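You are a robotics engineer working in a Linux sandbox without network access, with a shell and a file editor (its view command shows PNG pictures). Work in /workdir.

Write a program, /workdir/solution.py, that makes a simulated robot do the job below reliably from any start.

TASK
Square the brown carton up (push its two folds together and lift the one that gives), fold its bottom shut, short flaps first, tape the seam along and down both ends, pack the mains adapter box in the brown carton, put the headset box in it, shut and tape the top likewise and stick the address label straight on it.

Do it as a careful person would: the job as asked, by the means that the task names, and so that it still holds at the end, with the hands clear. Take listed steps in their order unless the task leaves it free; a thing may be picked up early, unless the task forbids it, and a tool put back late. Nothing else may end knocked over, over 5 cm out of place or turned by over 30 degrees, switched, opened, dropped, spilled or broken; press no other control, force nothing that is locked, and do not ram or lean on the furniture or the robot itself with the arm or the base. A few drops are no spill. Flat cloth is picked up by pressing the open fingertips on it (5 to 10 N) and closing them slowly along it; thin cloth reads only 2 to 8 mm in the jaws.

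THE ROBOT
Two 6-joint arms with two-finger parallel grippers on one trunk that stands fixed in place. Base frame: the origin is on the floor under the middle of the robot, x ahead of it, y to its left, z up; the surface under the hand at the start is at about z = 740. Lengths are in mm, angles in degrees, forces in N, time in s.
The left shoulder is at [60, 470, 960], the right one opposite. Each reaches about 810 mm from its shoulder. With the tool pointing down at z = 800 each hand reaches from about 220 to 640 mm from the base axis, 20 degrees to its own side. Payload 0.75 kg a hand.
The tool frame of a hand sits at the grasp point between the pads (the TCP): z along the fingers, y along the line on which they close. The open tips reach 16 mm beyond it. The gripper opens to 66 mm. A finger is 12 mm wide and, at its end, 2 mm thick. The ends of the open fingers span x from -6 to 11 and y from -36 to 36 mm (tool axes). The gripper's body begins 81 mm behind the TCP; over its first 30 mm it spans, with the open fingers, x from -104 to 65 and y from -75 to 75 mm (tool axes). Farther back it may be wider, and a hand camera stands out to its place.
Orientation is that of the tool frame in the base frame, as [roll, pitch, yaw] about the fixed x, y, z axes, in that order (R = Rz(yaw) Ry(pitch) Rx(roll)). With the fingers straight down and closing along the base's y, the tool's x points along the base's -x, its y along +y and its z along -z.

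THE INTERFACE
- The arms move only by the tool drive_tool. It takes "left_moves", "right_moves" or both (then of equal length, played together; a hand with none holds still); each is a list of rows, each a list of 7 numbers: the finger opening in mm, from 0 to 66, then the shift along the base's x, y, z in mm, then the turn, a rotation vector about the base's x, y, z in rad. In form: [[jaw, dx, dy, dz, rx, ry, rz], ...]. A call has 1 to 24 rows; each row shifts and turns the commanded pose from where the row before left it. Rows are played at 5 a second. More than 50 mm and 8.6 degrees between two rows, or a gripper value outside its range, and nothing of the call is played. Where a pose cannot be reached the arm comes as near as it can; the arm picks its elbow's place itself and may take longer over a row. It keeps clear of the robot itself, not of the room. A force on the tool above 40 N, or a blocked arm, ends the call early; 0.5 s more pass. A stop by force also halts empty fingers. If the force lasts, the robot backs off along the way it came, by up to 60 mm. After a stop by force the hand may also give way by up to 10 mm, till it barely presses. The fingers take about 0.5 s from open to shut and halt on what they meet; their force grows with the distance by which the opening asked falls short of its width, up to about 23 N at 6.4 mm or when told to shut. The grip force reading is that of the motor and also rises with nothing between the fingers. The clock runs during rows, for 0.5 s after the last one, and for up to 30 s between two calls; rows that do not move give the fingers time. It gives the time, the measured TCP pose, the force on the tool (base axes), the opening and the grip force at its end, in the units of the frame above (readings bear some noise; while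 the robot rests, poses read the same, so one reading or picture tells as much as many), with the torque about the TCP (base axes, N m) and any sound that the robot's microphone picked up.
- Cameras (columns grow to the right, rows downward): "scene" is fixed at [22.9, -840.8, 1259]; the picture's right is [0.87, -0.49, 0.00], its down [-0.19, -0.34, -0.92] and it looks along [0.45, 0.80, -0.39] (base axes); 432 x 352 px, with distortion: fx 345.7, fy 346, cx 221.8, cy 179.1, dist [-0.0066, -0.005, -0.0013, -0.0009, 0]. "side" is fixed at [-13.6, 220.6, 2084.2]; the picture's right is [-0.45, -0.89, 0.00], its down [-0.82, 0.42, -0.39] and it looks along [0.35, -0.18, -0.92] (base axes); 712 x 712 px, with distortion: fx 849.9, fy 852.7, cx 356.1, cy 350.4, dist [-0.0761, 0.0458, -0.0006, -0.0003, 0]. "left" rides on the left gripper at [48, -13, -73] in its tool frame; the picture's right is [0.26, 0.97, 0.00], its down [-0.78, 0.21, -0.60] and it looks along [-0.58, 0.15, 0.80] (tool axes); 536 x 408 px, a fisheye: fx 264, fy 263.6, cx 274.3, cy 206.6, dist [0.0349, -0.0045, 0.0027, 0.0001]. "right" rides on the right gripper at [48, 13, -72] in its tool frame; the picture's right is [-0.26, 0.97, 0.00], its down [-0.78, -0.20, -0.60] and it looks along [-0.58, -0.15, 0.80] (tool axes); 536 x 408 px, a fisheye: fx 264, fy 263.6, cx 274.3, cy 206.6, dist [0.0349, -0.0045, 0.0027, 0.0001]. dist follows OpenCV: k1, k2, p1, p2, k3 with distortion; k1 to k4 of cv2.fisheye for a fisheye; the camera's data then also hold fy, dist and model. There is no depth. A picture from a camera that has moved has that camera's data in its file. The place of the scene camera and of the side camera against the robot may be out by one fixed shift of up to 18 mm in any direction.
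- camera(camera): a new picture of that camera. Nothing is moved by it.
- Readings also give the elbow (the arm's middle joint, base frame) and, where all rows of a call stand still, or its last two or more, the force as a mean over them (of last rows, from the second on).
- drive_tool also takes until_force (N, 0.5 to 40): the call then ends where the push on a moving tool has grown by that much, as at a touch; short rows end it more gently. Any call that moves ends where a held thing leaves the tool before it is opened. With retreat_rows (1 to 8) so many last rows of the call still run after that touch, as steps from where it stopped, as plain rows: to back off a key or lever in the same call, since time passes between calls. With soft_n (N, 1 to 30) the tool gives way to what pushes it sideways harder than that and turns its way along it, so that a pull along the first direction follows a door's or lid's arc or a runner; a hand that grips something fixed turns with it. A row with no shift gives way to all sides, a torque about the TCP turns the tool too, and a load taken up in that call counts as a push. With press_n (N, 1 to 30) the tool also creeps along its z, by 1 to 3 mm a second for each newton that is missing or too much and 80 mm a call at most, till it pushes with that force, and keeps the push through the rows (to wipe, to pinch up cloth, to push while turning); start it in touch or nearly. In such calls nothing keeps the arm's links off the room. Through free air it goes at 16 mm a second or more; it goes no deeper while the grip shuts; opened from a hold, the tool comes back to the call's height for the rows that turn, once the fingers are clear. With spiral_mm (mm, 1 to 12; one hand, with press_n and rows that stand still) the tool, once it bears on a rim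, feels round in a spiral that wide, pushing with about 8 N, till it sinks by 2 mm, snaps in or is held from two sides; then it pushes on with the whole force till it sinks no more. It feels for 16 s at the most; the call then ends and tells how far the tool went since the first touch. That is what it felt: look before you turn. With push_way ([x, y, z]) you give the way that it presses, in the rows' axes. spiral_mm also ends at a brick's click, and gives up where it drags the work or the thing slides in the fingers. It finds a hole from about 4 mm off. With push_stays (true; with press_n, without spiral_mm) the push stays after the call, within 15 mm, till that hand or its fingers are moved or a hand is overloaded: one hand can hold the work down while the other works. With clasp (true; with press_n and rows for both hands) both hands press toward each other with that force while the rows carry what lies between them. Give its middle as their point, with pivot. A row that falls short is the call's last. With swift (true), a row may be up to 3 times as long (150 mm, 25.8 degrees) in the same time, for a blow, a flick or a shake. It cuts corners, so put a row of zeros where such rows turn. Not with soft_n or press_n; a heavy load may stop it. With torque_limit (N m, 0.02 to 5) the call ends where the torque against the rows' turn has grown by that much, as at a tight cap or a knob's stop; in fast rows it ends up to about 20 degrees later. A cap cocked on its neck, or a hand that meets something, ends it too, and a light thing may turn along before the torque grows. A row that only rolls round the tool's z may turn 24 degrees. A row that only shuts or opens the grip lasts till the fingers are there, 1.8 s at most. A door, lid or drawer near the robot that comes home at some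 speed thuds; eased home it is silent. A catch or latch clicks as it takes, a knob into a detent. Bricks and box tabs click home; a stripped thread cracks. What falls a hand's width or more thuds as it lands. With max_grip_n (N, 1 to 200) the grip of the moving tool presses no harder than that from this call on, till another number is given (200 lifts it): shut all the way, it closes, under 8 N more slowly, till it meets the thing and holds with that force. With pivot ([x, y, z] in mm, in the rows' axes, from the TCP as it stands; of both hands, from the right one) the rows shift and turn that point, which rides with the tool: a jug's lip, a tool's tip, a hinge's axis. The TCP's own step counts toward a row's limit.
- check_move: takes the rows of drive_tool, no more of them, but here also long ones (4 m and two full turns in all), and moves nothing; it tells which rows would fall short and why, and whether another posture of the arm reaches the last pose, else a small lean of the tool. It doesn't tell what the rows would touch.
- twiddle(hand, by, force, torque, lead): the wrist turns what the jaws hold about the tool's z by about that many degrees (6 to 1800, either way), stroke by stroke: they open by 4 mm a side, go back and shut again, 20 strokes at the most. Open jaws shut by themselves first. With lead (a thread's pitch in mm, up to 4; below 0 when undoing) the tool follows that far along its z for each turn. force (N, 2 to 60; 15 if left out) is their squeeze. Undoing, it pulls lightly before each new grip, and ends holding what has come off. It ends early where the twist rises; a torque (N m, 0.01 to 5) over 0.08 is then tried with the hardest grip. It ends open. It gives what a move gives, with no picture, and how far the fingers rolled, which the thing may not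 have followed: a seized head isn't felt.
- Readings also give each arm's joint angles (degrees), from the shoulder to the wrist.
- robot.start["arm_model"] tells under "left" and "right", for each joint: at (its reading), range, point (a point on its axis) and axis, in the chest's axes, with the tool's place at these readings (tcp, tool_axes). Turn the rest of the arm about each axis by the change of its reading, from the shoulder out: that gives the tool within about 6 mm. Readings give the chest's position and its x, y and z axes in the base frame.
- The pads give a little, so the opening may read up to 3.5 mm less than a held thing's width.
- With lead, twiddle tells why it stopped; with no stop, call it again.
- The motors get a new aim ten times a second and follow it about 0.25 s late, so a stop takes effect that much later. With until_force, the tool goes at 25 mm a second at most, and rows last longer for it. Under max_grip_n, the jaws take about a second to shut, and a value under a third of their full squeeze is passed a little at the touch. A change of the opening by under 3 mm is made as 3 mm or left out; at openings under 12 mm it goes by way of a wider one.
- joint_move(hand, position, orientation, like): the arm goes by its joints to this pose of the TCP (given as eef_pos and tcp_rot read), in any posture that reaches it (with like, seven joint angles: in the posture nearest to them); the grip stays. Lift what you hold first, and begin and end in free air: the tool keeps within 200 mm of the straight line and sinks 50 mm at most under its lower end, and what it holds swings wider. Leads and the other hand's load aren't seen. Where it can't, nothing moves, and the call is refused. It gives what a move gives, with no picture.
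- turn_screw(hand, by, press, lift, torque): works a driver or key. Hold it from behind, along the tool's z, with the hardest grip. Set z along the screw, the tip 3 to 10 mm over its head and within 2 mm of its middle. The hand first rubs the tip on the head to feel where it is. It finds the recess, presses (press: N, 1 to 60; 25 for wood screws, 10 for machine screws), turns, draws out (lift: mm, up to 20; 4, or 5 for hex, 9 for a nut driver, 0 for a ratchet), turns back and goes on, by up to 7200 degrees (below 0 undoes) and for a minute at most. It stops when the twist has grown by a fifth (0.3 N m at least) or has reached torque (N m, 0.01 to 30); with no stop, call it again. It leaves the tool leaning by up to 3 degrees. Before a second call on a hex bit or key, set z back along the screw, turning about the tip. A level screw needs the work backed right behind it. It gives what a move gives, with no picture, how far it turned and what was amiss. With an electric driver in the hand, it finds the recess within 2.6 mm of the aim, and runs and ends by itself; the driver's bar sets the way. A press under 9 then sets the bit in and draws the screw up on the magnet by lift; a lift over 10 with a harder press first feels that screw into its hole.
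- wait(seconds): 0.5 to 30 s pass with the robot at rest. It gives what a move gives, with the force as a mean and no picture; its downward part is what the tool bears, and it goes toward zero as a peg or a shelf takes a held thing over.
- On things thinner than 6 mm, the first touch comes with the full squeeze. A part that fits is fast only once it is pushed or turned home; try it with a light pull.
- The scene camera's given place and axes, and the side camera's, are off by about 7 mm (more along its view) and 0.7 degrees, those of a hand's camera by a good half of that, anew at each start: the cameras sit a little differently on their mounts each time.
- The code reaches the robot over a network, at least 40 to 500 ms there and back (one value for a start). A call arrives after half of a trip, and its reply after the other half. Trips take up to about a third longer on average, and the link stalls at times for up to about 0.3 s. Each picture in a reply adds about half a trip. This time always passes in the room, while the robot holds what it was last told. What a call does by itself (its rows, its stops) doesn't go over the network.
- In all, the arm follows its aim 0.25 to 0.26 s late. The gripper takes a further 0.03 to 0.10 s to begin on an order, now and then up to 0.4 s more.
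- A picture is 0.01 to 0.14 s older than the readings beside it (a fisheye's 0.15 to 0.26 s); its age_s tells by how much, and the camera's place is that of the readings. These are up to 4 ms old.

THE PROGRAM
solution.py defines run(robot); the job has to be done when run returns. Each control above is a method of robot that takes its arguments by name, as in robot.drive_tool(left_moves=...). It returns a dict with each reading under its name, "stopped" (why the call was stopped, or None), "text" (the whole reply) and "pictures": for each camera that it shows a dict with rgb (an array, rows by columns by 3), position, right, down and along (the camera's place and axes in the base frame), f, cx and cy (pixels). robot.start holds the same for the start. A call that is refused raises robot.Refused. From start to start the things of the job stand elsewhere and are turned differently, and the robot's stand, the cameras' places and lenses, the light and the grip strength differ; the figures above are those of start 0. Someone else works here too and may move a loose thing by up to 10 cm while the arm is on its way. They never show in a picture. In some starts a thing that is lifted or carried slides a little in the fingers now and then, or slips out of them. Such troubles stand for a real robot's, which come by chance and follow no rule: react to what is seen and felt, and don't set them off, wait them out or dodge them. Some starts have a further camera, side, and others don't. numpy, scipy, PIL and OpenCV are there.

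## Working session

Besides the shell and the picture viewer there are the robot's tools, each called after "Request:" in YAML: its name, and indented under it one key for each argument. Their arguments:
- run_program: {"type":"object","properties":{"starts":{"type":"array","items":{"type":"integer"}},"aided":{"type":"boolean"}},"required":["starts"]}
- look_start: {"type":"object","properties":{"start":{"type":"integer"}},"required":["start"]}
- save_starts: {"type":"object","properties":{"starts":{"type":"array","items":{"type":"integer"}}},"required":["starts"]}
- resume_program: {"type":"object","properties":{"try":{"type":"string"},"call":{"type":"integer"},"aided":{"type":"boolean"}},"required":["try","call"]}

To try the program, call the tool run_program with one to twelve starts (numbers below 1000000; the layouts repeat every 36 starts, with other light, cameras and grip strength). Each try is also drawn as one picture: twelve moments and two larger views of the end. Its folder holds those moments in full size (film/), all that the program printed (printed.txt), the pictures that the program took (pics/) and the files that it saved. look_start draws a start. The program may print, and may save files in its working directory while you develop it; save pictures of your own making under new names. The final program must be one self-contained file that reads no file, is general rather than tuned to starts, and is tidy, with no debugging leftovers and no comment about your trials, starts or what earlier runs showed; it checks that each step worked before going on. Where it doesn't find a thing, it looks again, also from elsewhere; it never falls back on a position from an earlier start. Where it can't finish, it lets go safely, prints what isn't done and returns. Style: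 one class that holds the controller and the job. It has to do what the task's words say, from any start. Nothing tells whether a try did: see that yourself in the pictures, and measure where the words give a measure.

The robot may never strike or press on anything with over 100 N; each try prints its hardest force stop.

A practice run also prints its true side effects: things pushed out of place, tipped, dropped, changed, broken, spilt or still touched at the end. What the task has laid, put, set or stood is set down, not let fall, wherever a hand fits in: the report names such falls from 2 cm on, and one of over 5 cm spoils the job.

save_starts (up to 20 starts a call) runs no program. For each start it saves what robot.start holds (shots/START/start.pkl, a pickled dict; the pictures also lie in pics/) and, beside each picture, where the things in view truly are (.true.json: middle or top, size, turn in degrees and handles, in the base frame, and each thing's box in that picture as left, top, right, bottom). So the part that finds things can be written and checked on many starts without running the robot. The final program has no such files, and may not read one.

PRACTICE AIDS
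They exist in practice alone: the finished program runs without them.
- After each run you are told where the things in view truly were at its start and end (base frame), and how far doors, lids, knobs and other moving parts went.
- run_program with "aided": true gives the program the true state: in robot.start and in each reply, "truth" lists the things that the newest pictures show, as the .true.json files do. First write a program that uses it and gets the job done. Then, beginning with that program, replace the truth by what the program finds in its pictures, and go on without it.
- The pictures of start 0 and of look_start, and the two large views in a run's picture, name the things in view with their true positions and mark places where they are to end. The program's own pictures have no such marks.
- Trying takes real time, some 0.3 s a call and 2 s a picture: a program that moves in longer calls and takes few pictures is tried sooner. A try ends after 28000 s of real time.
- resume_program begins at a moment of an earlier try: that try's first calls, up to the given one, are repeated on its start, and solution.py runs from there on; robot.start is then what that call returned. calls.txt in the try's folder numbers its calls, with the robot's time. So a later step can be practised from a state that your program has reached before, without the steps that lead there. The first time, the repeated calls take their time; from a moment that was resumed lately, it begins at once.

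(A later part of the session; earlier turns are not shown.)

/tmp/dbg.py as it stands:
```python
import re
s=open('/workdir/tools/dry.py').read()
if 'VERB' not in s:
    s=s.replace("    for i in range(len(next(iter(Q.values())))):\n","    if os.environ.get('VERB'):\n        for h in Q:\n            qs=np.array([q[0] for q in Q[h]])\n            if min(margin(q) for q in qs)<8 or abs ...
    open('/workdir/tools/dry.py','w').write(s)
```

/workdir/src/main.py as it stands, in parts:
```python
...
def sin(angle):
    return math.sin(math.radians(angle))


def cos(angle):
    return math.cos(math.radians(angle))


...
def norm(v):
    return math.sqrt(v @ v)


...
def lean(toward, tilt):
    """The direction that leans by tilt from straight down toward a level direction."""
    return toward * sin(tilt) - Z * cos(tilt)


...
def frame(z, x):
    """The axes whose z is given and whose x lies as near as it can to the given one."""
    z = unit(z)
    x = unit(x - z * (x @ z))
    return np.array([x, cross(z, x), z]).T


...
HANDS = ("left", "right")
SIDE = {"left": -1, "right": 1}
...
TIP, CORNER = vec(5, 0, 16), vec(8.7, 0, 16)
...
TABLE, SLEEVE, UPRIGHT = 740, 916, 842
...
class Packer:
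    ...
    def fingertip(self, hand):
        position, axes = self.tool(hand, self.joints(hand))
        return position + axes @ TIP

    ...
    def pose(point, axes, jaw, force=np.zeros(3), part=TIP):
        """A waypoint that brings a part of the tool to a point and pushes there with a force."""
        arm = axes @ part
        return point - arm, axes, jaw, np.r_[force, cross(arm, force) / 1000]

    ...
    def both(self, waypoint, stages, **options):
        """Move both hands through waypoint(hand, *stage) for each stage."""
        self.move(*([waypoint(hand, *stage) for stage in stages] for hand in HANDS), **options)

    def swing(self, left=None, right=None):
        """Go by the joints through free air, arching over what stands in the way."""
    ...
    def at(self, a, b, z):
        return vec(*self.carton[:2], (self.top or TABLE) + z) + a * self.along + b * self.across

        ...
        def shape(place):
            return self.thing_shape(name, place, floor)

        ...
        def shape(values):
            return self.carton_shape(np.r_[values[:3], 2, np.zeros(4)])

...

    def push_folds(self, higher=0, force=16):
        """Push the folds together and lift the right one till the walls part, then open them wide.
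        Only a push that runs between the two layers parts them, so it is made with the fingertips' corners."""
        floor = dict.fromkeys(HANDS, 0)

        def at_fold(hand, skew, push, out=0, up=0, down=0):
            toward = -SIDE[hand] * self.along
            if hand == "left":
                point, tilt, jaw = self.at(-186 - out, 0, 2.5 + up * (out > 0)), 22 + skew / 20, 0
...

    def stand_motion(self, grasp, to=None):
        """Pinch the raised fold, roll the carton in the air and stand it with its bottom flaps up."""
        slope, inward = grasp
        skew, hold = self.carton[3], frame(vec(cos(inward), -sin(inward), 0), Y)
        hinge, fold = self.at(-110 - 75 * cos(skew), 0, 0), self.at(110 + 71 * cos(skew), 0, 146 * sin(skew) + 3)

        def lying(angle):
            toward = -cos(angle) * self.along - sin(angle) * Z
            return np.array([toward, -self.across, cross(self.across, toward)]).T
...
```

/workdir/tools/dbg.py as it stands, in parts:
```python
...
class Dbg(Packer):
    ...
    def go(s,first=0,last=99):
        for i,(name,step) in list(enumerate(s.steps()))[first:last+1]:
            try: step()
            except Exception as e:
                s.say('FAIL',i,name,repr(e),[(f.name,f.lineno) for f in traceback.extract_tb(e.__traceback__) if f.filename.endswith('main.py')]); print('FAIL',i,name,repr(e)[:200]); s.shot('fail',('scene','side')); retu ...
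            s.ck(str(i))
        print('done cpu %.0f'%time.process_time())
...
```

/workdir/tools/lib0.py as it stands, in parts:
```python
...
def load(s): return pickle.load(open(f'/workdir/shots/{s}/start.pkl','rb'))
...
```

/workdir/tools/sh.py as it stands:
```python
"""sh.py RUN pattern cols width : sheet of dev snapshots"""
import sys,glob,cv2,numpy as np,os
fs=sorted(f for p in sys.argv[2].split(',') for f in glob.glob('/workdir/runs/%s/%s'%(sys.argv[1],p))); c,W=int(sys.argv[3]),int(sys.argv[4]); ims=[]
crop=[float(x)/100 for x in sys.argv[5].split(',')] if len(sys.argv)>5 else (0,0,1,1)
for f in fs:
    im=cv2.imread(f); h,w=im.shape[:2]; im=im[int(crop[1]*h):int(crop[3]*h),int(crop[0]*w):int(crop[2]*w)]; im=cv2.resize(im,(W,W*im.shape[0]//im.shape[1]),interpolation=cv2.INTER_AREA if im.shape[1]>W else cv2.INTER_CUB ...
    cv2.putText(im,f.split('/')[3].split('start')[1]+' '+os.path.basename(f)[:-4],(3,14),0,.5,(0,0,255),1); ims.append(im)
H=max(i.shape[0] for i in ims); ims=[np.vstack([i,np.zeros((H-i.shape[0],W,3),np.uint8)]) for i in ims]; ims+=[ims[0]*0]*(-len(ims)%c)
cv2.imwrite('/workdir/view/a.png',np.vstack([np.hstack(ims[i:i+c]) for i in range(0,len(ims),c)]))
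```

```bash
cd /workdir; cut -c1-170 runs/082_start17/log.txt; python tools/sh.py 082_start17 's*_[ab]_*.jpg' 2 700 20,20,80,70
```

```text
  71  . drag_motion [331.9 -76.4 -90.9] z746 tilt 0  
  77 look [331. -76. -91.   2.   0.   0.  -0.   0.] err [-1.1  0.8  0.2] z746  fit (272, 0.98)
  77 ck flat call 45
  87 down 4 [-198.3    0.8    4.8] F[-4. -4.  4.] | [199.1  -0.8   6.1] F[ 2. -4.  4.] [334.0, 4.0, 742.0] 751.0 2.0
  89 down 2 [-197.6    1.5    4. ] F[-4. -3.  5.] | [198.9  -0.7   4.4] F[ 2. -4.  4.] [334.0, 4.0, 742.0] 751.0 2.0
  91 down 0 [-197.1    1.7    4.2] F[-6. -4.  9.] | [198.4   0.1   2.2] F[ 2. -4.  5.] [334.0, 4.0, 742.0] 751.0 2.0
  93 down -2 [-197.1    1.4    3.5] F[-7. -3. 10.] | [197.9   0.5   2.6] F[ 6. -6. 13.] [334.0, 4.0, 742.0] 751.0 2.0
  93 {'left': np.float64(1.34254867374334), 'right': np.float64(0.4485966847869802)}
  94 up [-196.2    1.     5.7] F[ 0.  1. -4.] | [196.7   0.    5.8] F[ 1.  0. -6.] [334.0, 4.0, 742.0] 751.0 2.0
  96 in [-190.2   -0.3    3.8] F[-4. -4.  2.] | [193.4   0.    6.1] F[ 2. -5.  1.] [334.0, 4.0, 742.0] 751.0 2.0
  98 f0 [-189.3    0.9    4.5] F[-9. -5. 14.] | [188.2   0.3   5.1] F[ 3. -4.  2.] [334.0, 5.0, 742.0] 751.0 2.0
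 100 f3 [-188.4    2.3    4.4] F[-9. -3.  6.] | [188.8   1.    5. ] F[ 7. -2.  3.] [334.0, 5.0, 742.0] 751.0 2.0
 102 f6 [-188.1    2.3    3.8] F[-8. -2.  1.] | [189.7   0.3   4.7] F[ 9. -4. -1.] [334.0, 4.0, 742.0] 751.0 2.0
 104 f9 [-188.     2.3    3.9] F[-10.   1.  -1.] | [189.5   1.9   5.5] F[11. -1.  1.] [335.0, 4.0, 742.0] 751.0 2.0
 104  . a [331.9 -76.9 -90.9] z746 tilt 0  
 107 up0 [-187.4    2.9    4.8] F[-11.  -1.  -1.] | [189.3   3.8   8.8] F[10.  3. -6.] [335.0, 3.0, 743.0] 753.0 2.7
 109 up2 [-186.8    3.4    5.2] F[-11.  -1.  -1.] | [189.3   4.8  10.9] F[10.  4. -6.] [336.0, 3.0, 743.0] 755.0 2.9
 111 up4 [-187.3    4.1    5.2] F[-11.  -1.  -2.] | [189.5   4.8  12.7] F[ 9.  5. -6.] [336.0, 3.0, 744.0] 757.0 3.5
 113 up7 [-187.3    4.1    5.2] F[-10.  -1.  -2.] | [189.4   2.1  15.2] F[ 9.  1. -5.] [336.0, 3.0, 743.0] 760.0 5.1
 114 up10 [-187.3    4.1    5.2] F[-10.   0.  -2.] | [189.7   2.1  17.7] F[ 8.  2. -6.] [337.0, 3.0, 744.0] 762.0 5.6
 116 up14 [-186.8    4.6    5.6] F[-10.  -1.  -1.] | [188.9   2.5  22.1] F[10.  2. -5.] [336.0, 3.0, 745.0] 766.0 6.4
 118 up18 [-186.8    4.6    5.6] F[-9. -1. -1.] | [189.4   2.5  26. ] F[ 9.  3. -5.] [337.0, 3.0, 745.0] 769.0 6.9
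 118  . b [334.4 -77.5 -90.9] z757 tilt 1 lw7 
 121 f12 [-186.9    5.     5.6] F[-13.  -1.  -3.] | [188.6   2.5  27.4] F[11.  2. -2.] [337.0, 2.0, 743.0] 773.0 10.5
 123 f15 [-186.8    5.5    6. ] F[-16.  -3.  -5.] | [188.6   2.8  27.9] F[14. -1. -5.] [338.0, 2.0, 743.0] 773.0 10.8
 125 f18 [-186.     6.4    7. ] F[-18.   1.  -2.] | [188.5   3.8  28.9] F[18.  0. -3.] [338.0, 2.0, 744.0] 775.0 11.4
```

View /workdir/view/a.png

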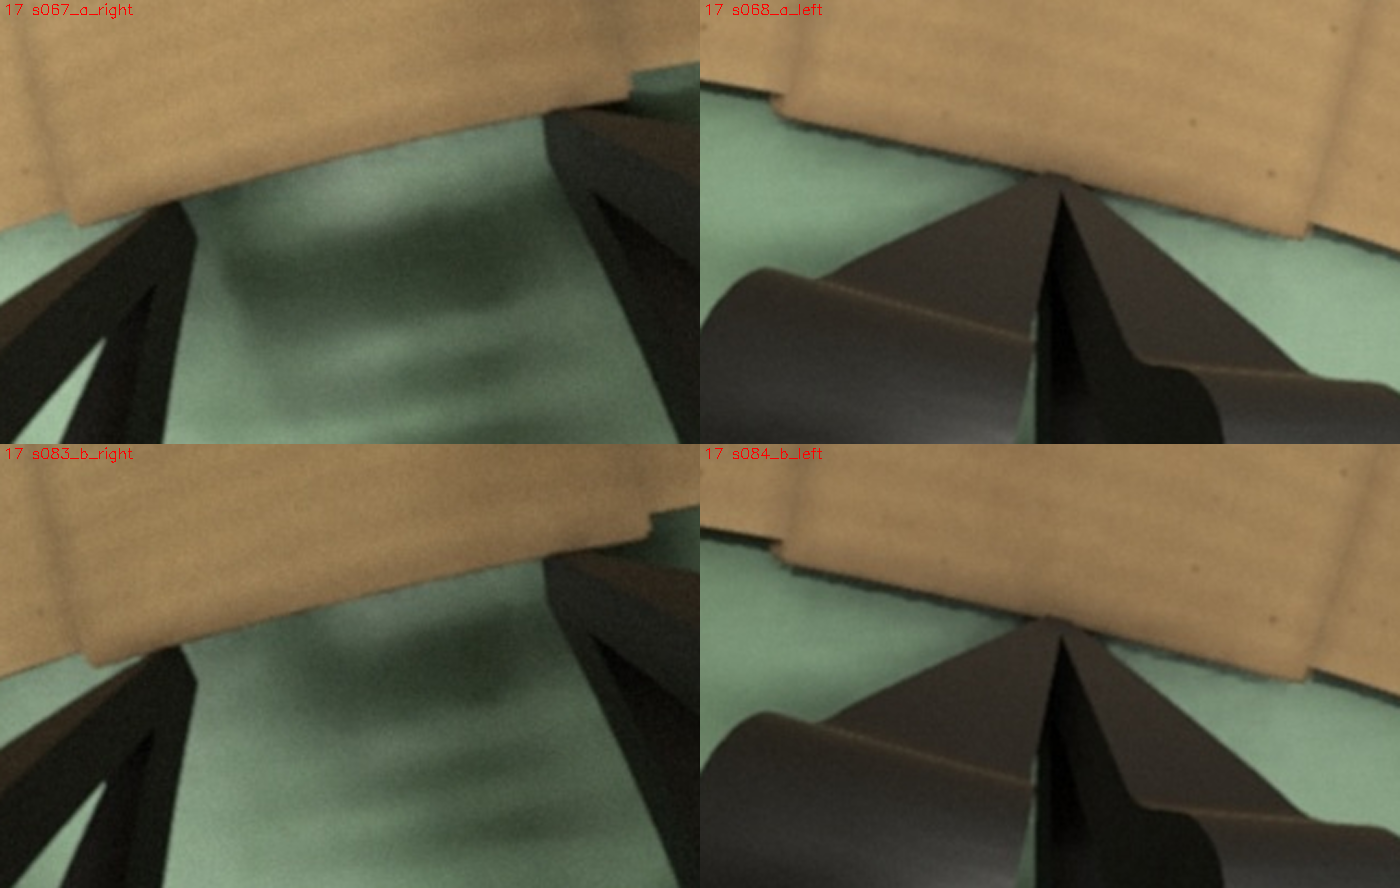

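```bash
cd /workdir; python - <<'E'
s=open('src/main.py').read()
a=s.index('    def push_folds(self'); b=s.index('    def stand_motion(self')
s=s[:a]+'''    def push_folds(self, height=2.5, force=13):
        """Push the folds together and lift the right one till the walls part, then open them wide.
        Only a push that runs between the two layers parts them, so it is made with the fingertips'
        corners: the left ones on the table, the right ones at a height above it."""
        floor = dict.fromkeys(HANDS, 0)

        def at_fold(hand, skew, push, out=0, up=0):
            toward = -SIDE[hand] * self.along
            if hand == "left":
                point, tilt, jaw, down = self.at(-186 - out, 0, 3 + up * (up > 9)), 22 + skew / 20, 0, push / 5
            else:
                point, tilt, jaw, down = self.at(35 + 151 * cos(skew) + out, 0, 3.6 + 148 * sin(skew) + up), 22, 66, 0
            return self.pose(point + floor[hand] * Z, frame(lean(toward, tilt), toward), jaw, push * toward - down * Z, CORNER)

        def span():
            return norm(self.fingertip("left") - self.fingertip("right"))

        self.swing(*(at_fold(hand, 0, 0, 14, 110) for hand in HANDS))
        self.both(at_fold, [(0, 0, 11, 14)], step=25)
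        floor = dict.fromkeys(HANDS, -3.5)
        self.both(at_fold, [(0, 0, 9)] * 2, step=4)
        if self.trial is None:
            floor = {hand: np.clip(self.fingertip(hand)[2] - TABLE - 2.2, -4, 4) for hand in HANDS}
        self.both(at_fold, [(0, 0, 8, height), (0, 0, -1, height), (0, 5, -1, height), (0, 9, -1, height)], step=3)
        flat = span()
        self.both(at_fold, [(6, 10), (9, force), (9, force), (28, 11)], step=6)
        if self.trial or span() < flat - 6:
            self.both(at_fold, [(36, 8), (45, 7, 0, -3), (60, 6, 0, -5), (75, 5, 0, -6), (65, 3, 0, -5), (50, 1),
                                (40, 0, 4), (28, 0, 16, 15)], step=10)
        else:
            self.both(at_fold, [(2, 7), (2, 0, 2), (2, 0, 14, 15)], step=10)
        self.both(at_fold, [(20, 0, 30, 130)])

'''+s[b:]
open('src/main.py','w').write(s)
E
cat > solution.py <<'E'
import sys; sys.path.insert(0,'/workdir/tools')
from dbg import *
def run(robot):
    d=Dbg(robot,2400); d.trace=('push_folds','splay_motion','pack_motion','pull_label','lay_label'); d.go()
E
```

```text
(no output)
```

Request:
run_program:
  starts: [17,0,12,31]
  aided: true

```text
start 17: the program ran to its end; ended at 836 s after 381 calls; force stops 0; side effects: none; picture: runs/083_start17/film.png
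truly, at the start (base frame, mm): brown carton middle [366.0, 0.0, 742.0], turned -90.0 degrees; mains adapter box middle [370.0, 208.0, 758.0], turned -178.0 degrees; brown carton inside top [321.0, 0.0, 818.0], turned -90.0 degrees; headset box middle [370.0, 327.0, 756.0], turned 116.0 degrees; address label middle [481.0, 255.0, 815.0], turned -90.0 degrees; brown carton front bottom flap middle [277.0, 0.0, 742.0], turned to 0.0 degrees (shut 90.0, open 0.0); brown carton left bottom flap middle [281.0, 35.0, 748.0], turned to 0.0 degrees (shut 90.0, open 0.0); brown carton left wall middle [366.0, 35.0, 748.0], turned to 2.0 degrees (shut 90.0, open 0.0); brown carton back bottom flap middle [277.0, -150.0, 751.0], turned to 0.0 degrees (shut 90.0, open 0.0); brown carton back wall middle [366.0, -150.0, 751.0], turned to 178.0 degrees (shut 90.0, open 0.0); brown carton left top flap middle [451.0, 35.0, 748.0], turned to 0.0 degrees (shut 90.0, open 0.0); brown carton front top flap middle [455.0, 0.0, 742.0], turned to 0.0 degrees (shut 90.0, open 0.0); brown carton back top flap middle [455.0, -150.0, 751.0], turned to 0.0 degrees (shut 90.0, open 0.0); label feeder middle [507.0, 255.0, 777.0], turned -90.0 degrees; blue tape gun middle [400.0, -411.0, 769.0], turned 10.0 degrees
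truly, at the end (base frame, mm): brown carton middle [435.0, -42.0, 792.0], turned -40.0 degrees; mains adapter box middle [418.0, -127.0, 765.0], turned 140.0 degrees; brown carton inside top [385.0, -100.0, 748.0], turned -40.0 degrees; headset box middle [340.0, -62.0, 763.0], turned -39.0 degrees; address label middle [365.0, -125.0, 845.0], turned -130.0 degrees; brown carton left top flap middle [326.0, -52.0, 839.0], turned to 89.9 degrees (shut 90.0, open 0.0); brown carton back top flap middle [356.0, -127.0, 843.0], turned to 90.2 degrees (shut 90.0, open 0.0); brown carton front top flap middle [410.0, -71.0, 843.0], turned to 90.2 degrees (shut 90.0, open 0.0); brown carton back wall middle [332.0, -156.0, 792.0], turned to 88.2 degrees (shut 90.0, open 0.0); brown carton left wall middle [298.0, -27.0, 792.0], turned to 91.8 degrees (shut 90.0, open 0.0); brown carton right top flap middle [440.0, -145.0, 839.0], turned to 89.9 degrees (shut 90.0, open 0.0); brown carton right wall middle [469.0, -171.0, 792.0], turned to 91.8 degrees (shut 90.0, open 0.0); brown carton left bottom flap middle [326.0, -52.0, 745.0], turned to 89.7 degrees (shut 90.0, open 0.0); brown carton back bottom flap middle [356.0, -127.0, 742.0], turned to 90.0 degrees (shut 90.0, open 0.0); brown carton front bottom flap middle [410.0, -71.0, 742.0], turned to 90.0 degrees (shut 90.0, open 0.0); blue tape gun middle [415.0, -406.0, 769.0], turned 16.0 degrees
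truly, parts that move: brown carton front bottom flap turns from 90 (shut) to 0 (open) degrees: 0 at the start, -4.8 to 90.3 on the way, 90 at the end; brown carton left bottom flap turns from 90 (shut) to 0 (open) degrees: 0 at the start, -0.1 to 102.2 on the way, 89.7 at the end; brown carton left wall turns from 90 (shut) to 0 (open) degrees: 2 at the start, 2 to 135 on the way, 91.8 at the end; brown carton back bottom flap turns from 90 (shut) to 0 (open) degrees: 0 at the start, 0 to 90.4 on the way, 90 at the end; brown carton back wall turns from 90 (shut) to 0 (open) degrees: 178 at the start, 45 to 178 on the way, 88.2 at the end; brown carton left top flap turns from 90 (shut) to 0 (open) degrees: 0 at the start, 0 to 107.8 on the way, 89.9 at the end; brown carton front top flap turns from 90 (shut) to 0 (open) degrees: 0 at the start, -10.1 to 90.4 on the way, 90.2 at the end; brown carton back top flap turns from 90 (shut) to 0 (open) degrees: 0 at the start, -10.6 to 90.3 on the way, 90.2 at the end
done cpu 13

start 0: the program ran to its end; ended at 271 s after 146 calls; force stops 0; side effects: mo carton back bottom is still touched; mo gun is still touched; picture: runs/083_start0/film.png
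truly, at the start (base frame, mm): brown carton middle [471.0, -62.0, 742.0], turned -88.0 degrees; mains adapter box middle [308.0, 115.0, 758.0], turned 91.0 degrees; brown carton inside top [427.0, -63.0, 818.0], turned -88.0 degrees; headset box middle [404.0, 240.0, 756.0], turned 153.0 degrees; address label middle [583.0, 140.0, 815.0], turned -76.0 degrees; brown carton front bottom flap middle [383.0, -65.0, 742.0], turned to 0.0 degrees (shut 90.0, open 0.0); brown carton left bottom flap middle [385.0, -30.0, 748.0], turned to 0.0 degrees (shut 90.0, open 0.0); brown carton back bottom flap middle [389.0, -215.0, 751.0], turned to 0.0 degrees (shut 90.0, open 0.0); brown carton right bottom flap middle [394.0, -250.0, 744.0], turned to -0.0 degrees (shut 90.0, open 0.0); brown carton left wall middle [470.0, -27.0, 748.0], turned to 2.0 degrees (shut 90.0, open 0.0); brown carton back wall middle [478.0, -211.0, 751.0], turned to 178.0 degrees (shut 90.0, open 0.0); brown carton right wall middle [479.0, -247.0, 744.0], turned to 2.0 degrees (shut 90.0, open 0.0); brown carton left top flap middle [555.0, -23.0, 748.0], turned to 0.0 degrees (shut 90.0, open 0.0); brown carton front top flap middle [560.0, -58.0, 742.0], turned to 0.0 degrees (shut 90.0, open 0.0); label feeder middle [608.0, 146.0, 777.0], turned -76.0 degrees; brown carton back top flap middle [566.0, -208.0, 751.0], turned to 0.0 degrees (shut 90.0, open 0.0)
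truly, at the end (base frame, mm): brown carton middle [315.0, -162.0, 866.0], turned -42.0 degrees; mains adapter box middle [514.0, 303.0, 758.0], turned 92.0 degrees; brown carton inside top [366.0, -105.0, 911.0], turned -42.0 degrees; headset box middle [404.0, 240.0, 756.0], turned 153.0 degrees; address label middle [583.0, 140.0, 815.0], turned -76.0 degrees; brown carton left bottom flap middle [310.0, -53.0, 913.0], turned to 90.0 degrees (shut 90.0, open 0.0); blue tape gun middle [539.0, -262.0, 1082.0], turned -46.0 degrees; brown carton back bottom flap middle [388.0, -72.0, 917.0], turned to 90.3 degrees (shut 90.0, open 0.0); brown carton left wall middle [281.0, -28.0, 866.0], turned to 92.4 degrees (shut 90.0, open 0.0); brown carton front bottom flap middle [317.0, -160.0, 955.0], turned to 3.8 degrees (shut 90.0, open 0.0); brown carton back wall middle [413.0, -44.0, 866.0], turned to 87.6 degrees (shut 90.0, open 0.0); brown carton right bottom flap middle [418.0, -154.0, 913.0], turned to 90.0 degrees (shut 90.0, open 0.0); brown carton left top flap middle [281.0, -28.0, 781.0], turned to 0.0 degrees (shut 90.0, open 0.0); brown carton back top flap middle [413.0, -45.0, 778.0], turned to 1.4 degrees (shut 90.0, open 0.0); brown carton front top flap middle [316.0, -161.0, 778.0], turned to 1.9 degrees (shut 90.0, open 0.0); brown carton right wall middle [447.0, -178.0, 866.0], turned to 92.4 degrees (shut 90.0, open 0.0)
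truly, parts that move: brown carton front bottom flap turns from 90 (shut) to 0 (open) degrees: 0 at the start, -8 to 7.5 on the way, 3.8 at the end; brown carton left bottom flap turns from 90 (shut) to 0 (open) degrees: 0 at the start, -0.4 to 109 on the way, 90 at the end; brown carton back bottom flap turns from 90 (shut) to 0 (open) degrees: 0 at the start, -0.9 to 90.4 on the way, 90.3 at the end; brown carton right bottom flap turns from 90 (shut) to 0 (open) degrees: -0 at the start, -0.6 to 104.1 on the way, 90 at the end; brown carton left wall turns from 90 (shut) to 0 (open) degrees: 2 at the start, 2 to 131.4 on the way, 92.4 at the end; brown carton back wall turns from 90 (shut) to 0 (open) degrees: 178 at the start, 48.6 to 178 on the way, 87.6 at the end; brown carton right wall turns from 90 (shut) to 0 (open) degrees: 2 at the start, 2 to 131.4 on the way, 92.4 at the end; brown carton left top flap turns from 90 (shut) to 0 (open) degrees: 0 at the start, 0 to 0 on the way, 0 at the end
FAIL 7 tape the bottom RuntimeError('the gun does not lie in the hand as it should')

start 12: the program ran to its end; ended at 111 s after 67 calls; force stops 0; side effects: none; picture: runs/083_start12/film.png
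truly, at the start (base frame, mm): brown carton middle [469.0, -239.0, 742.0], turned -99.0 degrees; mains adapter box middle [393.0, 15.0, 758.0], turned 46.0 degrees; brown carton inside top [425.0, -232.0, 818.0], turned -99.0 degrees; headset box middle [401.0, 141.0, 756.0], turned 1.0 degrees; address label middle [528.0, 111.0, 815.0], turned -96.0 degrees; brown carton back wall middle [447.0, -387.0, 751.0], turned to 178.0 degrees (shut 90.0, open 0.0); brown carton back top flap middle [534.0, -400.0, 751.0], turned to 0.0 degrees (shut 90.0, open 0.0); brown carton back bottom flap middle [359.0, -373.0, 751.0], turned to 0.0 degrees (shut 90.0, open 0.0); brown carton front top flap middle [557.0, -252.0, 742.0], turned to 0.0 degrees (shut 90.0, open 0.0); brown carton left wall middle [475.0, -204.0, 748.0], turned to 2.0 degrees (shut 90.0, open 0.0); brown carton left top flap middle [559.0, -217.0, 748.0], turned to 0.0 degrees (shut 90.0, open 0.0); brown carton front bottom flap middle [382.0, -225.0, 742.0], turned to 0.0 degrees (shut 90.0, open 0.0); brown carton left bottom flap middle [391.0, -191.0, 748.0], turned to 0.0 degrees (shut 90.0, open 0.0); leaflet middle [761.0, -268.0, 873.0], turned -101.0 degrees; blue tape gun middle [457.0, -643.0, 769.0], turned -6.0 degrees; label feeder middle [554.0, 108.0, 777.0], turned -96.0 degrees
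truly, at the end (base frame, mm): brown carton middle [408.0, -150.0, 742.0], turned -99.0 degrees; mains adapter box middle [726.0, 193.0, 758.0], turned -44.0 degrees; brown carton inside top [364.0, -143.0, 818.0], turned -99.0 degrees; headset box middle [401.0, 141.0, 756.0], turned 1.0 degrees; address label middle [529.0, 111.0, 815.0], turned -96.0 degrees; brown carton left bottom flap middle [329.0, -102.0, 748.0], turned to 0.0 degrees (shut 90.0, open 0.0); brown carton back bottom flap middle [297.0, -285.0, 751.0], turned to 0.0 degrees (shut 90.0, open 0.0); brown carton front bottom flap middle [320.0, -136.0, 742.0], turned to 0.1 degrees (shut 90.0, open 0.0); brown carton left wall middle [413.0, -116.0, 748.0], turned to 2.0 degrees (shut 90.0, open 0.0); brown carton back wall middle [384.0, -298.0, 751.0], turned to 178.0 degrees (shut 90.0, open 0.0); brown carton left top flap middle [497.0, -129.0, 748.0], turned to 0.0 degrees (shut 90.0, open 0.0); brown carton front top flap middle [496.0, -164.0, 742.0], turned to 0.1 degrees (shut 90.0, open 0.0); brown carton back top flap middle [472.0, -312.0, 751.0], turned to 0.0 degrees (shut 90.0, open 0.0); label feeder middle [554.0, 108.0, 777.0], turned -96.0 degrees; blue tape gun middle [457.0, -643.0, 769.0], turned -6.0 degrees
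truly, parts that move: brown carton back wall turns from 90 (shut) to 0 (open) degrees: 178 at the start, 178 to 178 on the way, 178 at the end; brown carton back top flap turns from 90 (shut) to 0 (open) degrees: 0 at the start, 0 to 0 on the way, 0 at the end; brown carton back bottom flap turns from 90 (shut) to 0 (open) degrees: 0 at the start, 0 to 0 on the way, 0 at the end; brown carton front top flap turns from 90 (shut) to 0 (open) degrees: 0 at the start, 0 to 0.1 on the way, 0.1 at the end; brown carton left wall turns from 90 (shut) to 0 (open) degrees: 2 at the start, 2 to 2 on the way, 2 at the end; brown carton left top flap turns from 90 (shut) to 0 (open) degrees: 0 at the start, 0 to 0 on the way, 0 at the end; brown carton front bottom flap turns from 90 (shut) to 0 (open) degrees: 0 at the start, 0 to 0.1 on the way, 0.1 at the end; brown carton left bottom flap turns from 90 (shut) to 0 (open) degrees: 0 at the start, 0 to 0 on the way, 0 at the end
FAIL 2 open the carton RuntimeError('the walls have not parted')

start 31: the program ran to its end; ended at 783 s after 395 calls; force stops 0; side effects: none; picture: runs/083_start31/film.png
truly, at the start (base frame, mm): brown carton middle [470.0, -58.0, 742.0], turned -83.0 degrees; mains adapter box middle [414.0, 166.0, 758.0], turned 102.0 degrees; brown carton inside top [426.0, -63.0, 818.0], turned -83.0 degrees; headset box middle [563.0, 151.0, 756.0], turned 61.0 degrees; address label middle [690.0, 247.0, 815.0], turned -77.0 degrees; brown carton left bottom flap middle [382.0, -33.0, 748.0], turned to 0.0 degrees (shut 90.0, open 0.0); brown carton front bottom flap middle [382.0, -68.0, 742.0], turned to 0.0 degrees (shut 90.0, open 0.0); brown carton left wall middle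 [466.0, -23.0, 748.0], turned to 2.0 degrees (shut 90.0, open 0.0); brown carton back bottom flap middle [400.0, -217.0, 751.0], turned to 0.0 degrees (shut 90.0, open 0.0); brown carton left top flap middle [551.0, -13.0, 748.0], turned to 0.0 degrees (shut 90.0, open 0.0); brown carton right bottom flap middle [408.0, -251.0, 744.0], turned to -0.0 degrees (shut 90.0, open 0.0); brown carton front top flap middle [559.0, -47.0, 742.0], turned to 0.0 degrees (shut 90.0, open 0.0); brown carton back wall middle [488.0, -207.0, 751.0], turned to 178.0 degrees (shut 90.0, open 0.0); label feeder middle [716.0, 253.0, 777.0], turned -77.0 degrees; brown carton right wall middle [492.0, -242.0, 744.0], turned to 2.0 degrees (shut 90.0, open 0.0)
truly, at the end (base frame, mm): brown carton middle [480.0, -4.0, 792.0], turned -47.0 degrees; mains adapter box middle [456.0, -89.0, 765.0], turned 133.0 degrees; brown carton inside top [424.0, -56.0, 748.0], turned -47.0 degrees; headset box middle [382.0, -10.0, 763.0], turned -47.0 degrees; address label middle [406.0, -79.0, 845.0], turned -137.0 degrees; brown carton left top flap middle [370.0, -1.0, 839.0], turned to 89.7 degrees (shut 90.0, open 0.0); brown carton back top flap middle [391.0, -78.0, 843.0], turned to 89.9 degrees (shut 90.0, open 0.0); brown carton front top flap middle [452.0, -30.0, 843.0], turned to 89.7 degrees (shut 90.0, open 0.0); brown carton left wall middle [345.0, 28.0, 792.0], turned to 92.1 degrees (shut 90.0, open 0.0); brown carton right top flap middle [473.0, -107.0, 839.0], turned to 89.7 degrees (shut 90.0, open 0.0); brown carton back wall middle [364.0, -104.0, 792.0], turned to 87.9 degrees (shut 90.0, open 0.0); brown carton right wall middle [498.0, -136.0, 792.0], turned to 92.1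 degrees (shut 90.0, open 0.0); brown carton left bottom flap middle [370.0, -1.0, 745.0], turned to 89.7 degrees (shut 90.0, open 0.0); brown carton back bottom flap middle [391.0, -78.0, 742.0], turned to 90.0 degrees (shut 90.0, open 0.0); brown carton front bottom flap middle [452.0, -30.0, 742.0], turned to 90.0 degrees (shut 90.0, open 0.0)
truly, parts that move: brown carton left bottom flap turns from 90 (shut) to 0 (open) degrees: 0 at the start, -6.5 to 103.3 on the way, 89.7 at the end; brown carton front bottom flap turns from 90 (shut) to 0 (open) degrees: 0 at the start, -8.6 to 90.3 on the way, 90 at the end; brown carton left wall turns from 90 (shut) to 0 (open) degrees: 2 at the start, 2 to 129.4 on the way, 92.1 at the end; brown carton back bottom flap turns from 90 (shut) to 0 (open) degrees: 0 at the start, -0.1 to 90.3 on the way, 90 at the end; brown carton left top flap turns from 90 (shut) to 0 (open) degrees: 0 at the start, 0 to 104.5 on the way, 89.7 at the end; brown carton right bottom flap turns from 90 (shut) to 0 (open) degrees: -0 at the start, -0.1 to 101.6 on the way, 89.7 at the end; brown carton front top flap turns from 90 (shut) to 0 (open) degrees: 0 at the start, -9.6 to 90.3 on the way, 89.7 at the end; brown carton back wall turns from 90 (shut) to 0 (open) degrees: 178 at the start, 50.6 to 178 on the way, 87.9 at the end
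done cpu 18
```

```bash
cd /workdir; cp src/main.py src/main_083.py; for s in 17 31; do echo == $s; grep -v "  L[0-9]\|  \. L\| ck " runs/083_start$s/log.txt | tail -n +7 | cut -c1-150; done
```

```text
== 17
  46 find mains adapter box [375.  202.5   1.3] err [2.6 0.7 0.3] (57, 1.0)
  53  . take_box [363.3 -81.1 -91. ] z746 tilt 0  
  71  . drag_motion [333.4 -77.6 -91. ] z746 tilt 0  
  77 look [332. -77. -91.   2.   0.   0.   0.   0.] err [-1.   0.5 -0.2] z746  fit (269, 0.98)
 106  . push_folds [334.1 -69.1 -91. ] z774 tilt 0 lw24 
 114 look [333. -68. -91.  24.  -0.  -0.  -0.   0.] err [-0.7  1.3 -0.1] z774 lw24 fit (206, 0.94)
 139  . stand_motion [325.2  -2.9 -90. ] z866 tilt 90 lw15 
 148 look [327.  -4. -89.  15.   0.   0.   0.  -0.] err [ 1.5 -0.6  0.6] z866 lw15 fit (180, 0.93)
 174 look [356. -98. -51.  70.  -1.   1.   1.   1.] err [1.7 0.1 0.5] z866 lw70 fit (206, 0.91)
 196 look [356. -99. -46.  90.  -1.  56.   1.  56.] err [3.2 0.1 0.4] z866 lb52 rb53 lw89 fit (255, 0.89)
 248  . hold_flaps_shut [ 364.  -101.1  -43. ] z866 tilt 90 bb90 fb90 lb90 rb90 bt5 lw92 
 261 look [ 364. -102.  -43.   92.   84.   90.   89.   90.] err [ 2.6  2.  -0.1] z866 bb90 fb90 lb90 rb90 lw92 fit (245, 0.96)
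 272 find tape gun [ 392.7 -418.9    9. ] err [ 1.2 -1.2 -0. ] (85, 0.94)
 289  . take_gun [ 361.4 -104.1  -43. ] z866 tilt 90 bb90 fb90 lb90 rb90 lw92 
 300 grip [-45.4 -16.5  -7.5] beta 50.5 y [-0.04, -1.0, 0.02] (62, 0.65)
 352  . tape_motion [ 360.9 -105.   -43. ] z866 tilt 90 bb90 fb90 lb90 rb90 lw92 rip, riprip, riprip, rip, riprip, riprip, ripsnap
 386 tape 999999999999999999999 99999999999820000 99999999999510000 bb90 fb90 lb90 rb90 lw92 (198, 0.81)
 403 look [357. -39. -92.  92.  85.  90.  89.  90.] err [-0.  -0.2  0.3] z866 bb90 fb90 lb90 rb90 lw92 fit (227, 0.92)
 440 look [360. -39. -90.  88.   0.  -1.   1.   1.] err [ 2.5 -0.4 -0.3] z792 bb90 fb90 lb90 rb90 lw92 fit (185, 0.94)
 458 look [366. -35. -89.  87. -12.  -1.  -9.   0.] err [ 2.2  1.1 -0.3] z792 bb90 fb90 lb90 rb90 bt-10 ft-10 lw92 fit (199, 0.92)
 466 find mains adapter box [478.3 392.1   0.9] err [ 2.6  0.1 -0.1] (56, 0.98)
 473  . take_box [364.1 -35.6 -89. ] z792 tilt 90 bb90 fb90 lb90 rb90 bt-10 ft-10 lw92 
 491 find mains adapter box [367.4 -93.6  90.6] err [  2.  -13.5  -0.4] (22, 0.73)
 495 look [367. -35. -89.  88. -11.  -1.  -9.   1.] err [ 2.8  0.9 -0.2] z792 bb90 fb90 lb90 rb90 bt-10 ft-10 lw92 fit (198, 0.93)
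 506 find headset box [375.3 319.9 -65.5] err [ 0.9 -0.9 -0.5] (66, 1.0)
 513  . take_box [364.1 -35.6 -89. ] z792 tilt 90 bb90 fb90 lb90 rb90 bt-10 ft-10 lw92 
 535 find headset box [367.1  20.4 -89. ] err [-0.1 -1.4 -0. ] (20, 0.87)
 539 look [367. -35. -89.  88. -10.  -1.  -9.   1.] err [2.6 0.5 0.6] z792 bb90 fb90 lb90 rb90 bt-10 ft-10 lw92 fit (193, 0.9)
 562 look [ 370. -100.  -47.   88.  -12.   56.  -10.   57.] err [ 2.8 -0.1  0.2] z792 bb90 fb90 lb90 rb90 bt-10 ft-10 lt52 rt53 lw92 fit (234, 0.88)
 614  . hold_flaps_shut [ 379.4 -105.4  -41. ] z792 tilt 90 bb90 fb90 lb90 rb90 bt90 ft90 lt90 rt90 lw92 
 626 look [ 382. -102.  -41.   88.   89.   90.   86.   90.] err [ 2.5  3.3 -0.3] z792 bb90 fb90 lb90 rb90 bt90 ft90 lt90 rt90 lw92 fit (254, 0.99)
 637 find tape gun [ 398.3 -414.9   15.5] err [ 0.8 -1.1  0.5] (86, 0.95)
 654  . take_gun [ 379.4 -105.4  -41. ] z792 tilt 90 bb90 fb90 lb90 rb90 bt90 ft90 lt90 rt90 lw92 
 664 grip [-46.7 -16.5  -9.3] beta 49.2 y [-0.03, -1.0, 0.02] (56, 0.65)
 717  . tape_motion [ 379.4 -105.4  -41. ] z792 tilt 90 bb90 fb90 lb90 rb90 bt90 ft90 lt90 rt90 lw92 , riprip, riprip, riprip, riprip, rip, snap, ripr
 751 tape 999999999999999999999 99999999999999888 99999999999999998 bb90 fb90 lb90 rb90 bt90 ft90 lt90 rt90 lw92 (190, 0.86)
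 766 find address label [481.7 248.   -1.2] err [-2.4  1.2 -0.1] (49, 1.0)
 780  . pull_label [ 379.4 -105.4  -41. ] z792 tilt 90 bb90 fb90 lb90 rb90 bt90 ft90 lt90 rt90 lw92 
 835 look [ 382. -105.  -41.   88.   89.   90.   86.   90.] err [ 1.9  0.8 -0.1] z792 bb90 fb90 lb90 rb90 bt90 ft90 lt90 rt90 lw92 fit (223, 0.82)
 835 find address label [ 358.9 -131.7  -41.5] err [-2.6 -0.6 -0.5] (73, 1.0)
== 31
  44 find mains adapter box None err None (30, 0.51)
  47 find mains adapter box [411.6 168.7 -76.6] err [-0.2 -1.   1. ] (34, 1.0)
  54  . take_box [ 478.5 -128.5  -82.7] z746 tilt 0  
  69 find headset box [561.2 156.4  61.9] err [0.2 0.8 0.6] (64, 1.0)
  74  . take_box [ 478.5 -128.5  -82.7] z746 tilt 0  
  92  . drag_motion [448.6 -48.6 -82.7] z746 tilt 0  
  97 look [446. -49. -82.   2.  -0.   0.   0.   0.] err [-2.5 -0.5  0.4] z746  fit (264, 0.96)
 123  . push_folds [446.  -41.1 -82.7] z774 tilt 0 lw23 
 130 look [445. -42. -82.  24.  -0.   0.  -0.  -0.] err [-1.3 -0.7  1. ] z774 lw23 fit (230, 0.96)
 153  . stand_motion [454.6 -56.6 -90.7] z866 tilt 90 lw15 
 160 look [455. -57. -90.  15.   0.   0.   0.  -0.] err [ 0.5 -0.4  0.6] z866 lw15 fit (200, 0.96)
 183 look [ 454. -100.  -56.   73.    1.    1.    1.   -0.] err [ 0.5 -1.6  0.5] z866 lw72 fit (239, 0.92)
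 203 look [ 458. -109.  -50.   87.   -0.   56.    1.   53.] err [1.9 0.2 0.7] z866 lb49 rb56 lw87 fit (224, 0.92)
 250  . hold_flaps_shut [ 473.  -114.   -53.7] z866 tilt 90 bb90 fb82 lb90 rb90 lw92 
 261 look [ 475. -113.  -54.   92.   86.   90.   90.   90.] err [ 1.2 -0.3 -0. ] z866 bb90 fb90 lb90 rb90 bt3 lw92 fit (250, 0.98)
 271 find tape gun [ 543.8 -447.6   31.7] err [3.4 1.  0.4] (85, 0.94)
 286  . take_gun [ 474.  -113.   -53.7] z866 tilt 90 bb90 fb90 lb90 rb90 bt3 lw92 
 295 grip [-44.9 -16.5 -12.4] beta 48.2 y [-0.01, -1.0, 0.0] (59, 0.76)
 344  . tape_motion [ 471.  -115.5  -53.7] z866 tilt 90 bb90 fb90 lb90 rb90 lw92 rip, riprip, riprip, rip, riprip, ripsnap
 374 tape 999999999999999999999 30000000000000000 99999999897101000 bb90 fb90 lb90 rb90 lw92 (219, 0.9)
 390 look [ 459.  -11. -108.   93.   86.   90.   89.   90.] err [-1.1 -1.   0.4] z866 bb90 fb90 lb90 rb90 lw92 fit (241, 0.9)
 425 look [ 459.  -10. -111.   88.    1.   -2.    2.    2.] err [ 1.4 -0.5  0.1] z792 bb90 fb90 lb90 rb90 lw92 fit (209, 0.93)
 441 look [ 460.   -7. -109.   87.  -10.   -2.   -9.    2.] err [ 1.7 -1.2  0.3] z792 bb90 fb90 lb90 rb90 bt-10 ft-10 lw92 fit (212, 0.93)
 447 find mains adapter box None err None (4, 0.06)
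 452 find mains adapter box [391.7 363.  -91.1] err [-0.1  1.4 -0.4] (33, 0.97)
 460  . take_box [ 457.8   -6.1 -109.7] z792 tilt 90 bb90 fb90 lb90 rb90 bt-10 ft-10 lw92 
 476 find mains adapter box None err None (3, 0.1)
 480 look [ 458.   -6. -108.   88.  -10.   -2.   -9.    2.] err [ 2.3 -0.9  0.3] z792 bb90 fb90 lb90 rb90 bt-10 ft-10 lw92 fit (207, 0.94)
 487 find headset box [508.7 361.9  45.7] err [-1.1  0.6  0.4] (65, 1.0)
 493  . take_box [ 455.3   -5.1 -108.7] z792 tilt 90 bb90 fb90 lb90 rb90 bt-10 ft-10 lw92 
 510 find headset box None err None (17, 0.59)
 515 look [ 457.   -6. -108.   88.  -10.   -2.   -9.    3.] err [ 1.4 -1.7  0.2] z792 bb90 fb90 lb90 rb90 bt-10 ft-10 lw92 fit (210, 0.95)
 536 look [ 455. -103.  -51.   87.  -10.   56.   -9.   57.] err [1.7 0.1 0.3] z792 bb90 fb90 lb90 rb90 bt-10 ft-10 lt51 rt52 lw92 fit (237, 0.95)
 584  . hold_flaps_shut [ 465.9 -109.   -46.7] z792 tilt 90 bb90 fb90 lb90 rb90 bt90 ft90 lt90 rt90 lw92 
 595 look [ 468. -108.  -46.   87.   90.   90.   86.   90.] err [2.1 1.5 0.4] z792 bb90 fb90 lb90 rb90 bt90 ft90 lt90 rt90 lw92 fit (246, 0.98)
 605 find tape gun [ 550.5 -450.8   30.6] err [4.1 1.8 0.3] (86, 0.95)
 620  . take_gun [ 465.9 -109.   -46.7] z792 tilt 90 bb90 fb90 lb90 rb90 bt90 ft90 lt90 rt90 lw92 
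 629 grip [-49.  -16.5 -10.1] beta 48.0 y [-0.05, -1.0, 0.02] (53, 0.55)
 679  . tape_motion [419.6 -51.3 -46.7] z792 tilt 90 bb90 fb90 lb90 rb90 bt90 ft90 lt90 rt90 lw92 rip, snap, rip, snap, ripsnap, rip, ripsnap
 710 tape 100000000000000101099 21001111001011111 99999999999999899 bb90 fb90 lb90 rb90 bt90 ft90 lt90 rt90 lw92 (205, 0.92)
 722 find address label [685.3 253.3  13.8] err [-2.1  1.1  0.5] (50, 1.0)
 734  . pull_label [419.6 -51.3 -46.7] z792 tilt 90 bb90 fb90 lb90 rb90 bt90 ft90 lt90 rt90 lw92 
 782 look [423. -52. -46.  87.  90.  90.  87.  90.] err [ 1.8 -1.9  0.5] z792 bb90 fb90 lb90 rb90 bt90 ft90 lt90 rt90 lw92 fit (262, 0.91)
 782 find address label [402.8 -76.8 -46.3] err [-2.4 -1.4  0.4] (70, 1.0)
```

View /workdir/runs/083_start31/film.png

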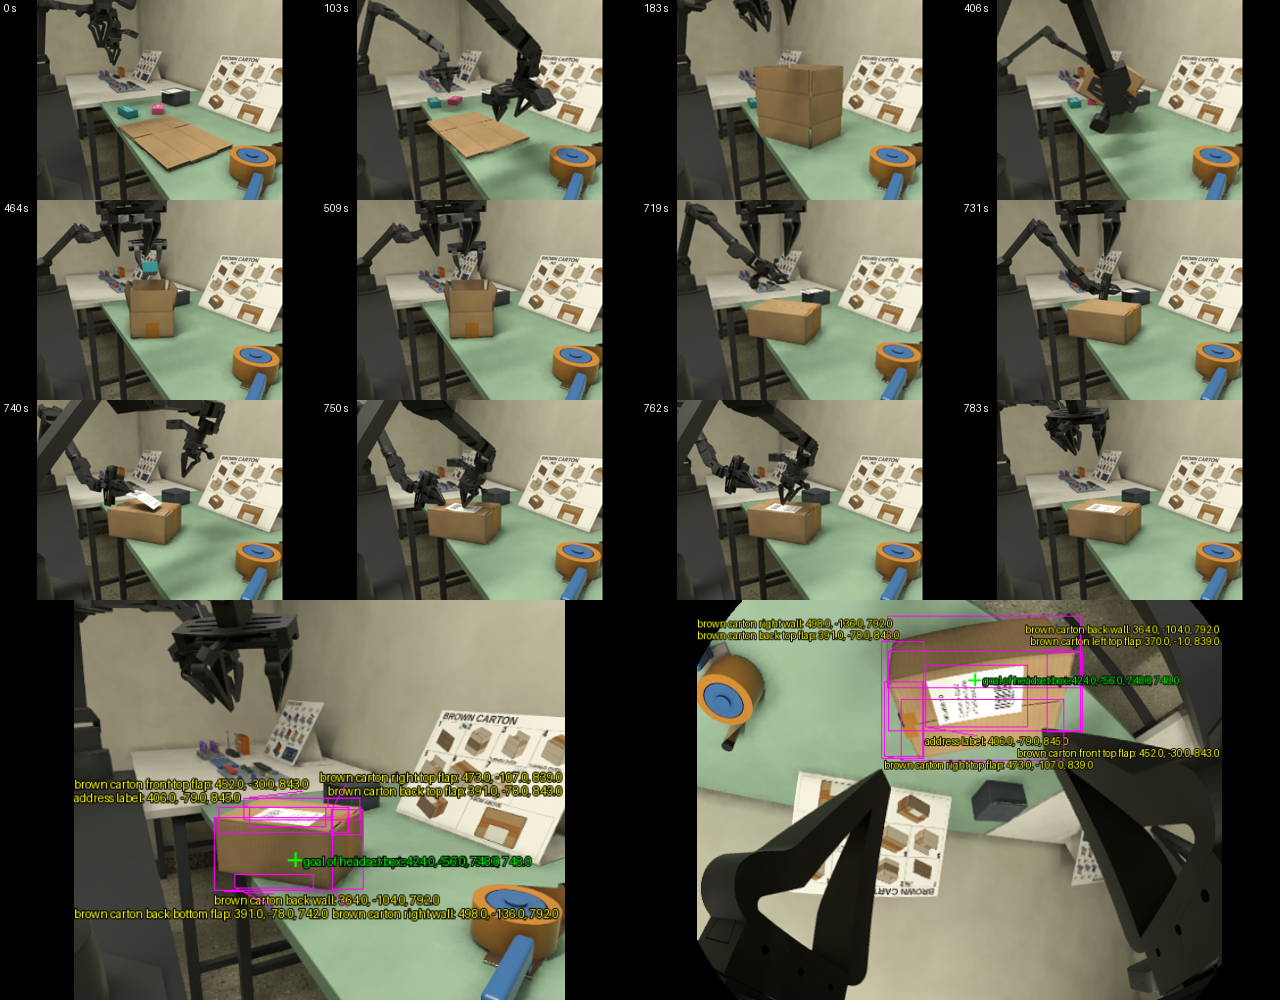

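```bash
cd /workdir; ls view pics | head -30; python - <<'E'
import cv2,glob
fs=sorted(glob.glob('/workdir/runs/083_start17/s*lay*')+glob.glob('/workdir/runs/083_start17/film/*'))
print(fs[:30])
E
```

```text
pics:

view:
a.png
b.png
['/workdir/runs/083_start17/film/00_0s.png', '/workdir/runs/083_start17/film/01_86s.png', '/workdir/runs/083_start17/film/02_178s.png', '/workdir/runs/083_start17/film/03_414s.png', '/workdir/runs/083_start17/film/04_482s.png', '/workdir/runs/083_start17/film/05_562s.png', '/workdir/runs/083_start17/film/06_718s.png', '/workdir/runs/083_start17/film/07_777s.png', '/workdir/runs/083_start17/film/08_788s.png', '/workdir/runs/083_start17/film/09_800s.png', '/workdir/runs/083_start17/film/10_813s.png', '/workdir/runs/083_start17/film/11_836s.png']
```

```bash
cd /workdir; python - <<'E'
import cv2,glob,numpy as np,pickle,sys
sys.path.insert(0,'tools')
ims=[]
for s in (0,31):
    im=cv2.imread('shots/%d/pics/000_scene.png'%s) if glob.glob('shots/%d/pics/000_scene.png'%s) else None
    print(s,None if im is None else im.shape)
for n in (4,5):
    v=pickle.load(open('runs/083_start17/v%03d.pkl'%(n+2),'rb')); im=cv2.imdecode(v['rgb'],1)[...,::-1]; ims.append(cv2.resize(im[:230,60:480],None,fx=2.2,fy=2.2,interpolation=cv2.INTER_CUBIC))
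a=cv2.imread('runs/083_start17/film/11_836s.png'); print(a.shape)
b=cv2.resize(a[:a.shape[0]*2//3,a.shape[1]//4:a.shape[1]*3//4+60],(924,int(924*(a.shape[0]*2//3)/(a.shape[1]//2+60))),interpolation=cv2.INTER_CUBIC)
cv2.imwrite('view/a.png',np.vstack([ims[0],b]))
E
```

```text
0 (352, 432, 3)
31 (352, 432, 3)
(400, 640, 3)
```

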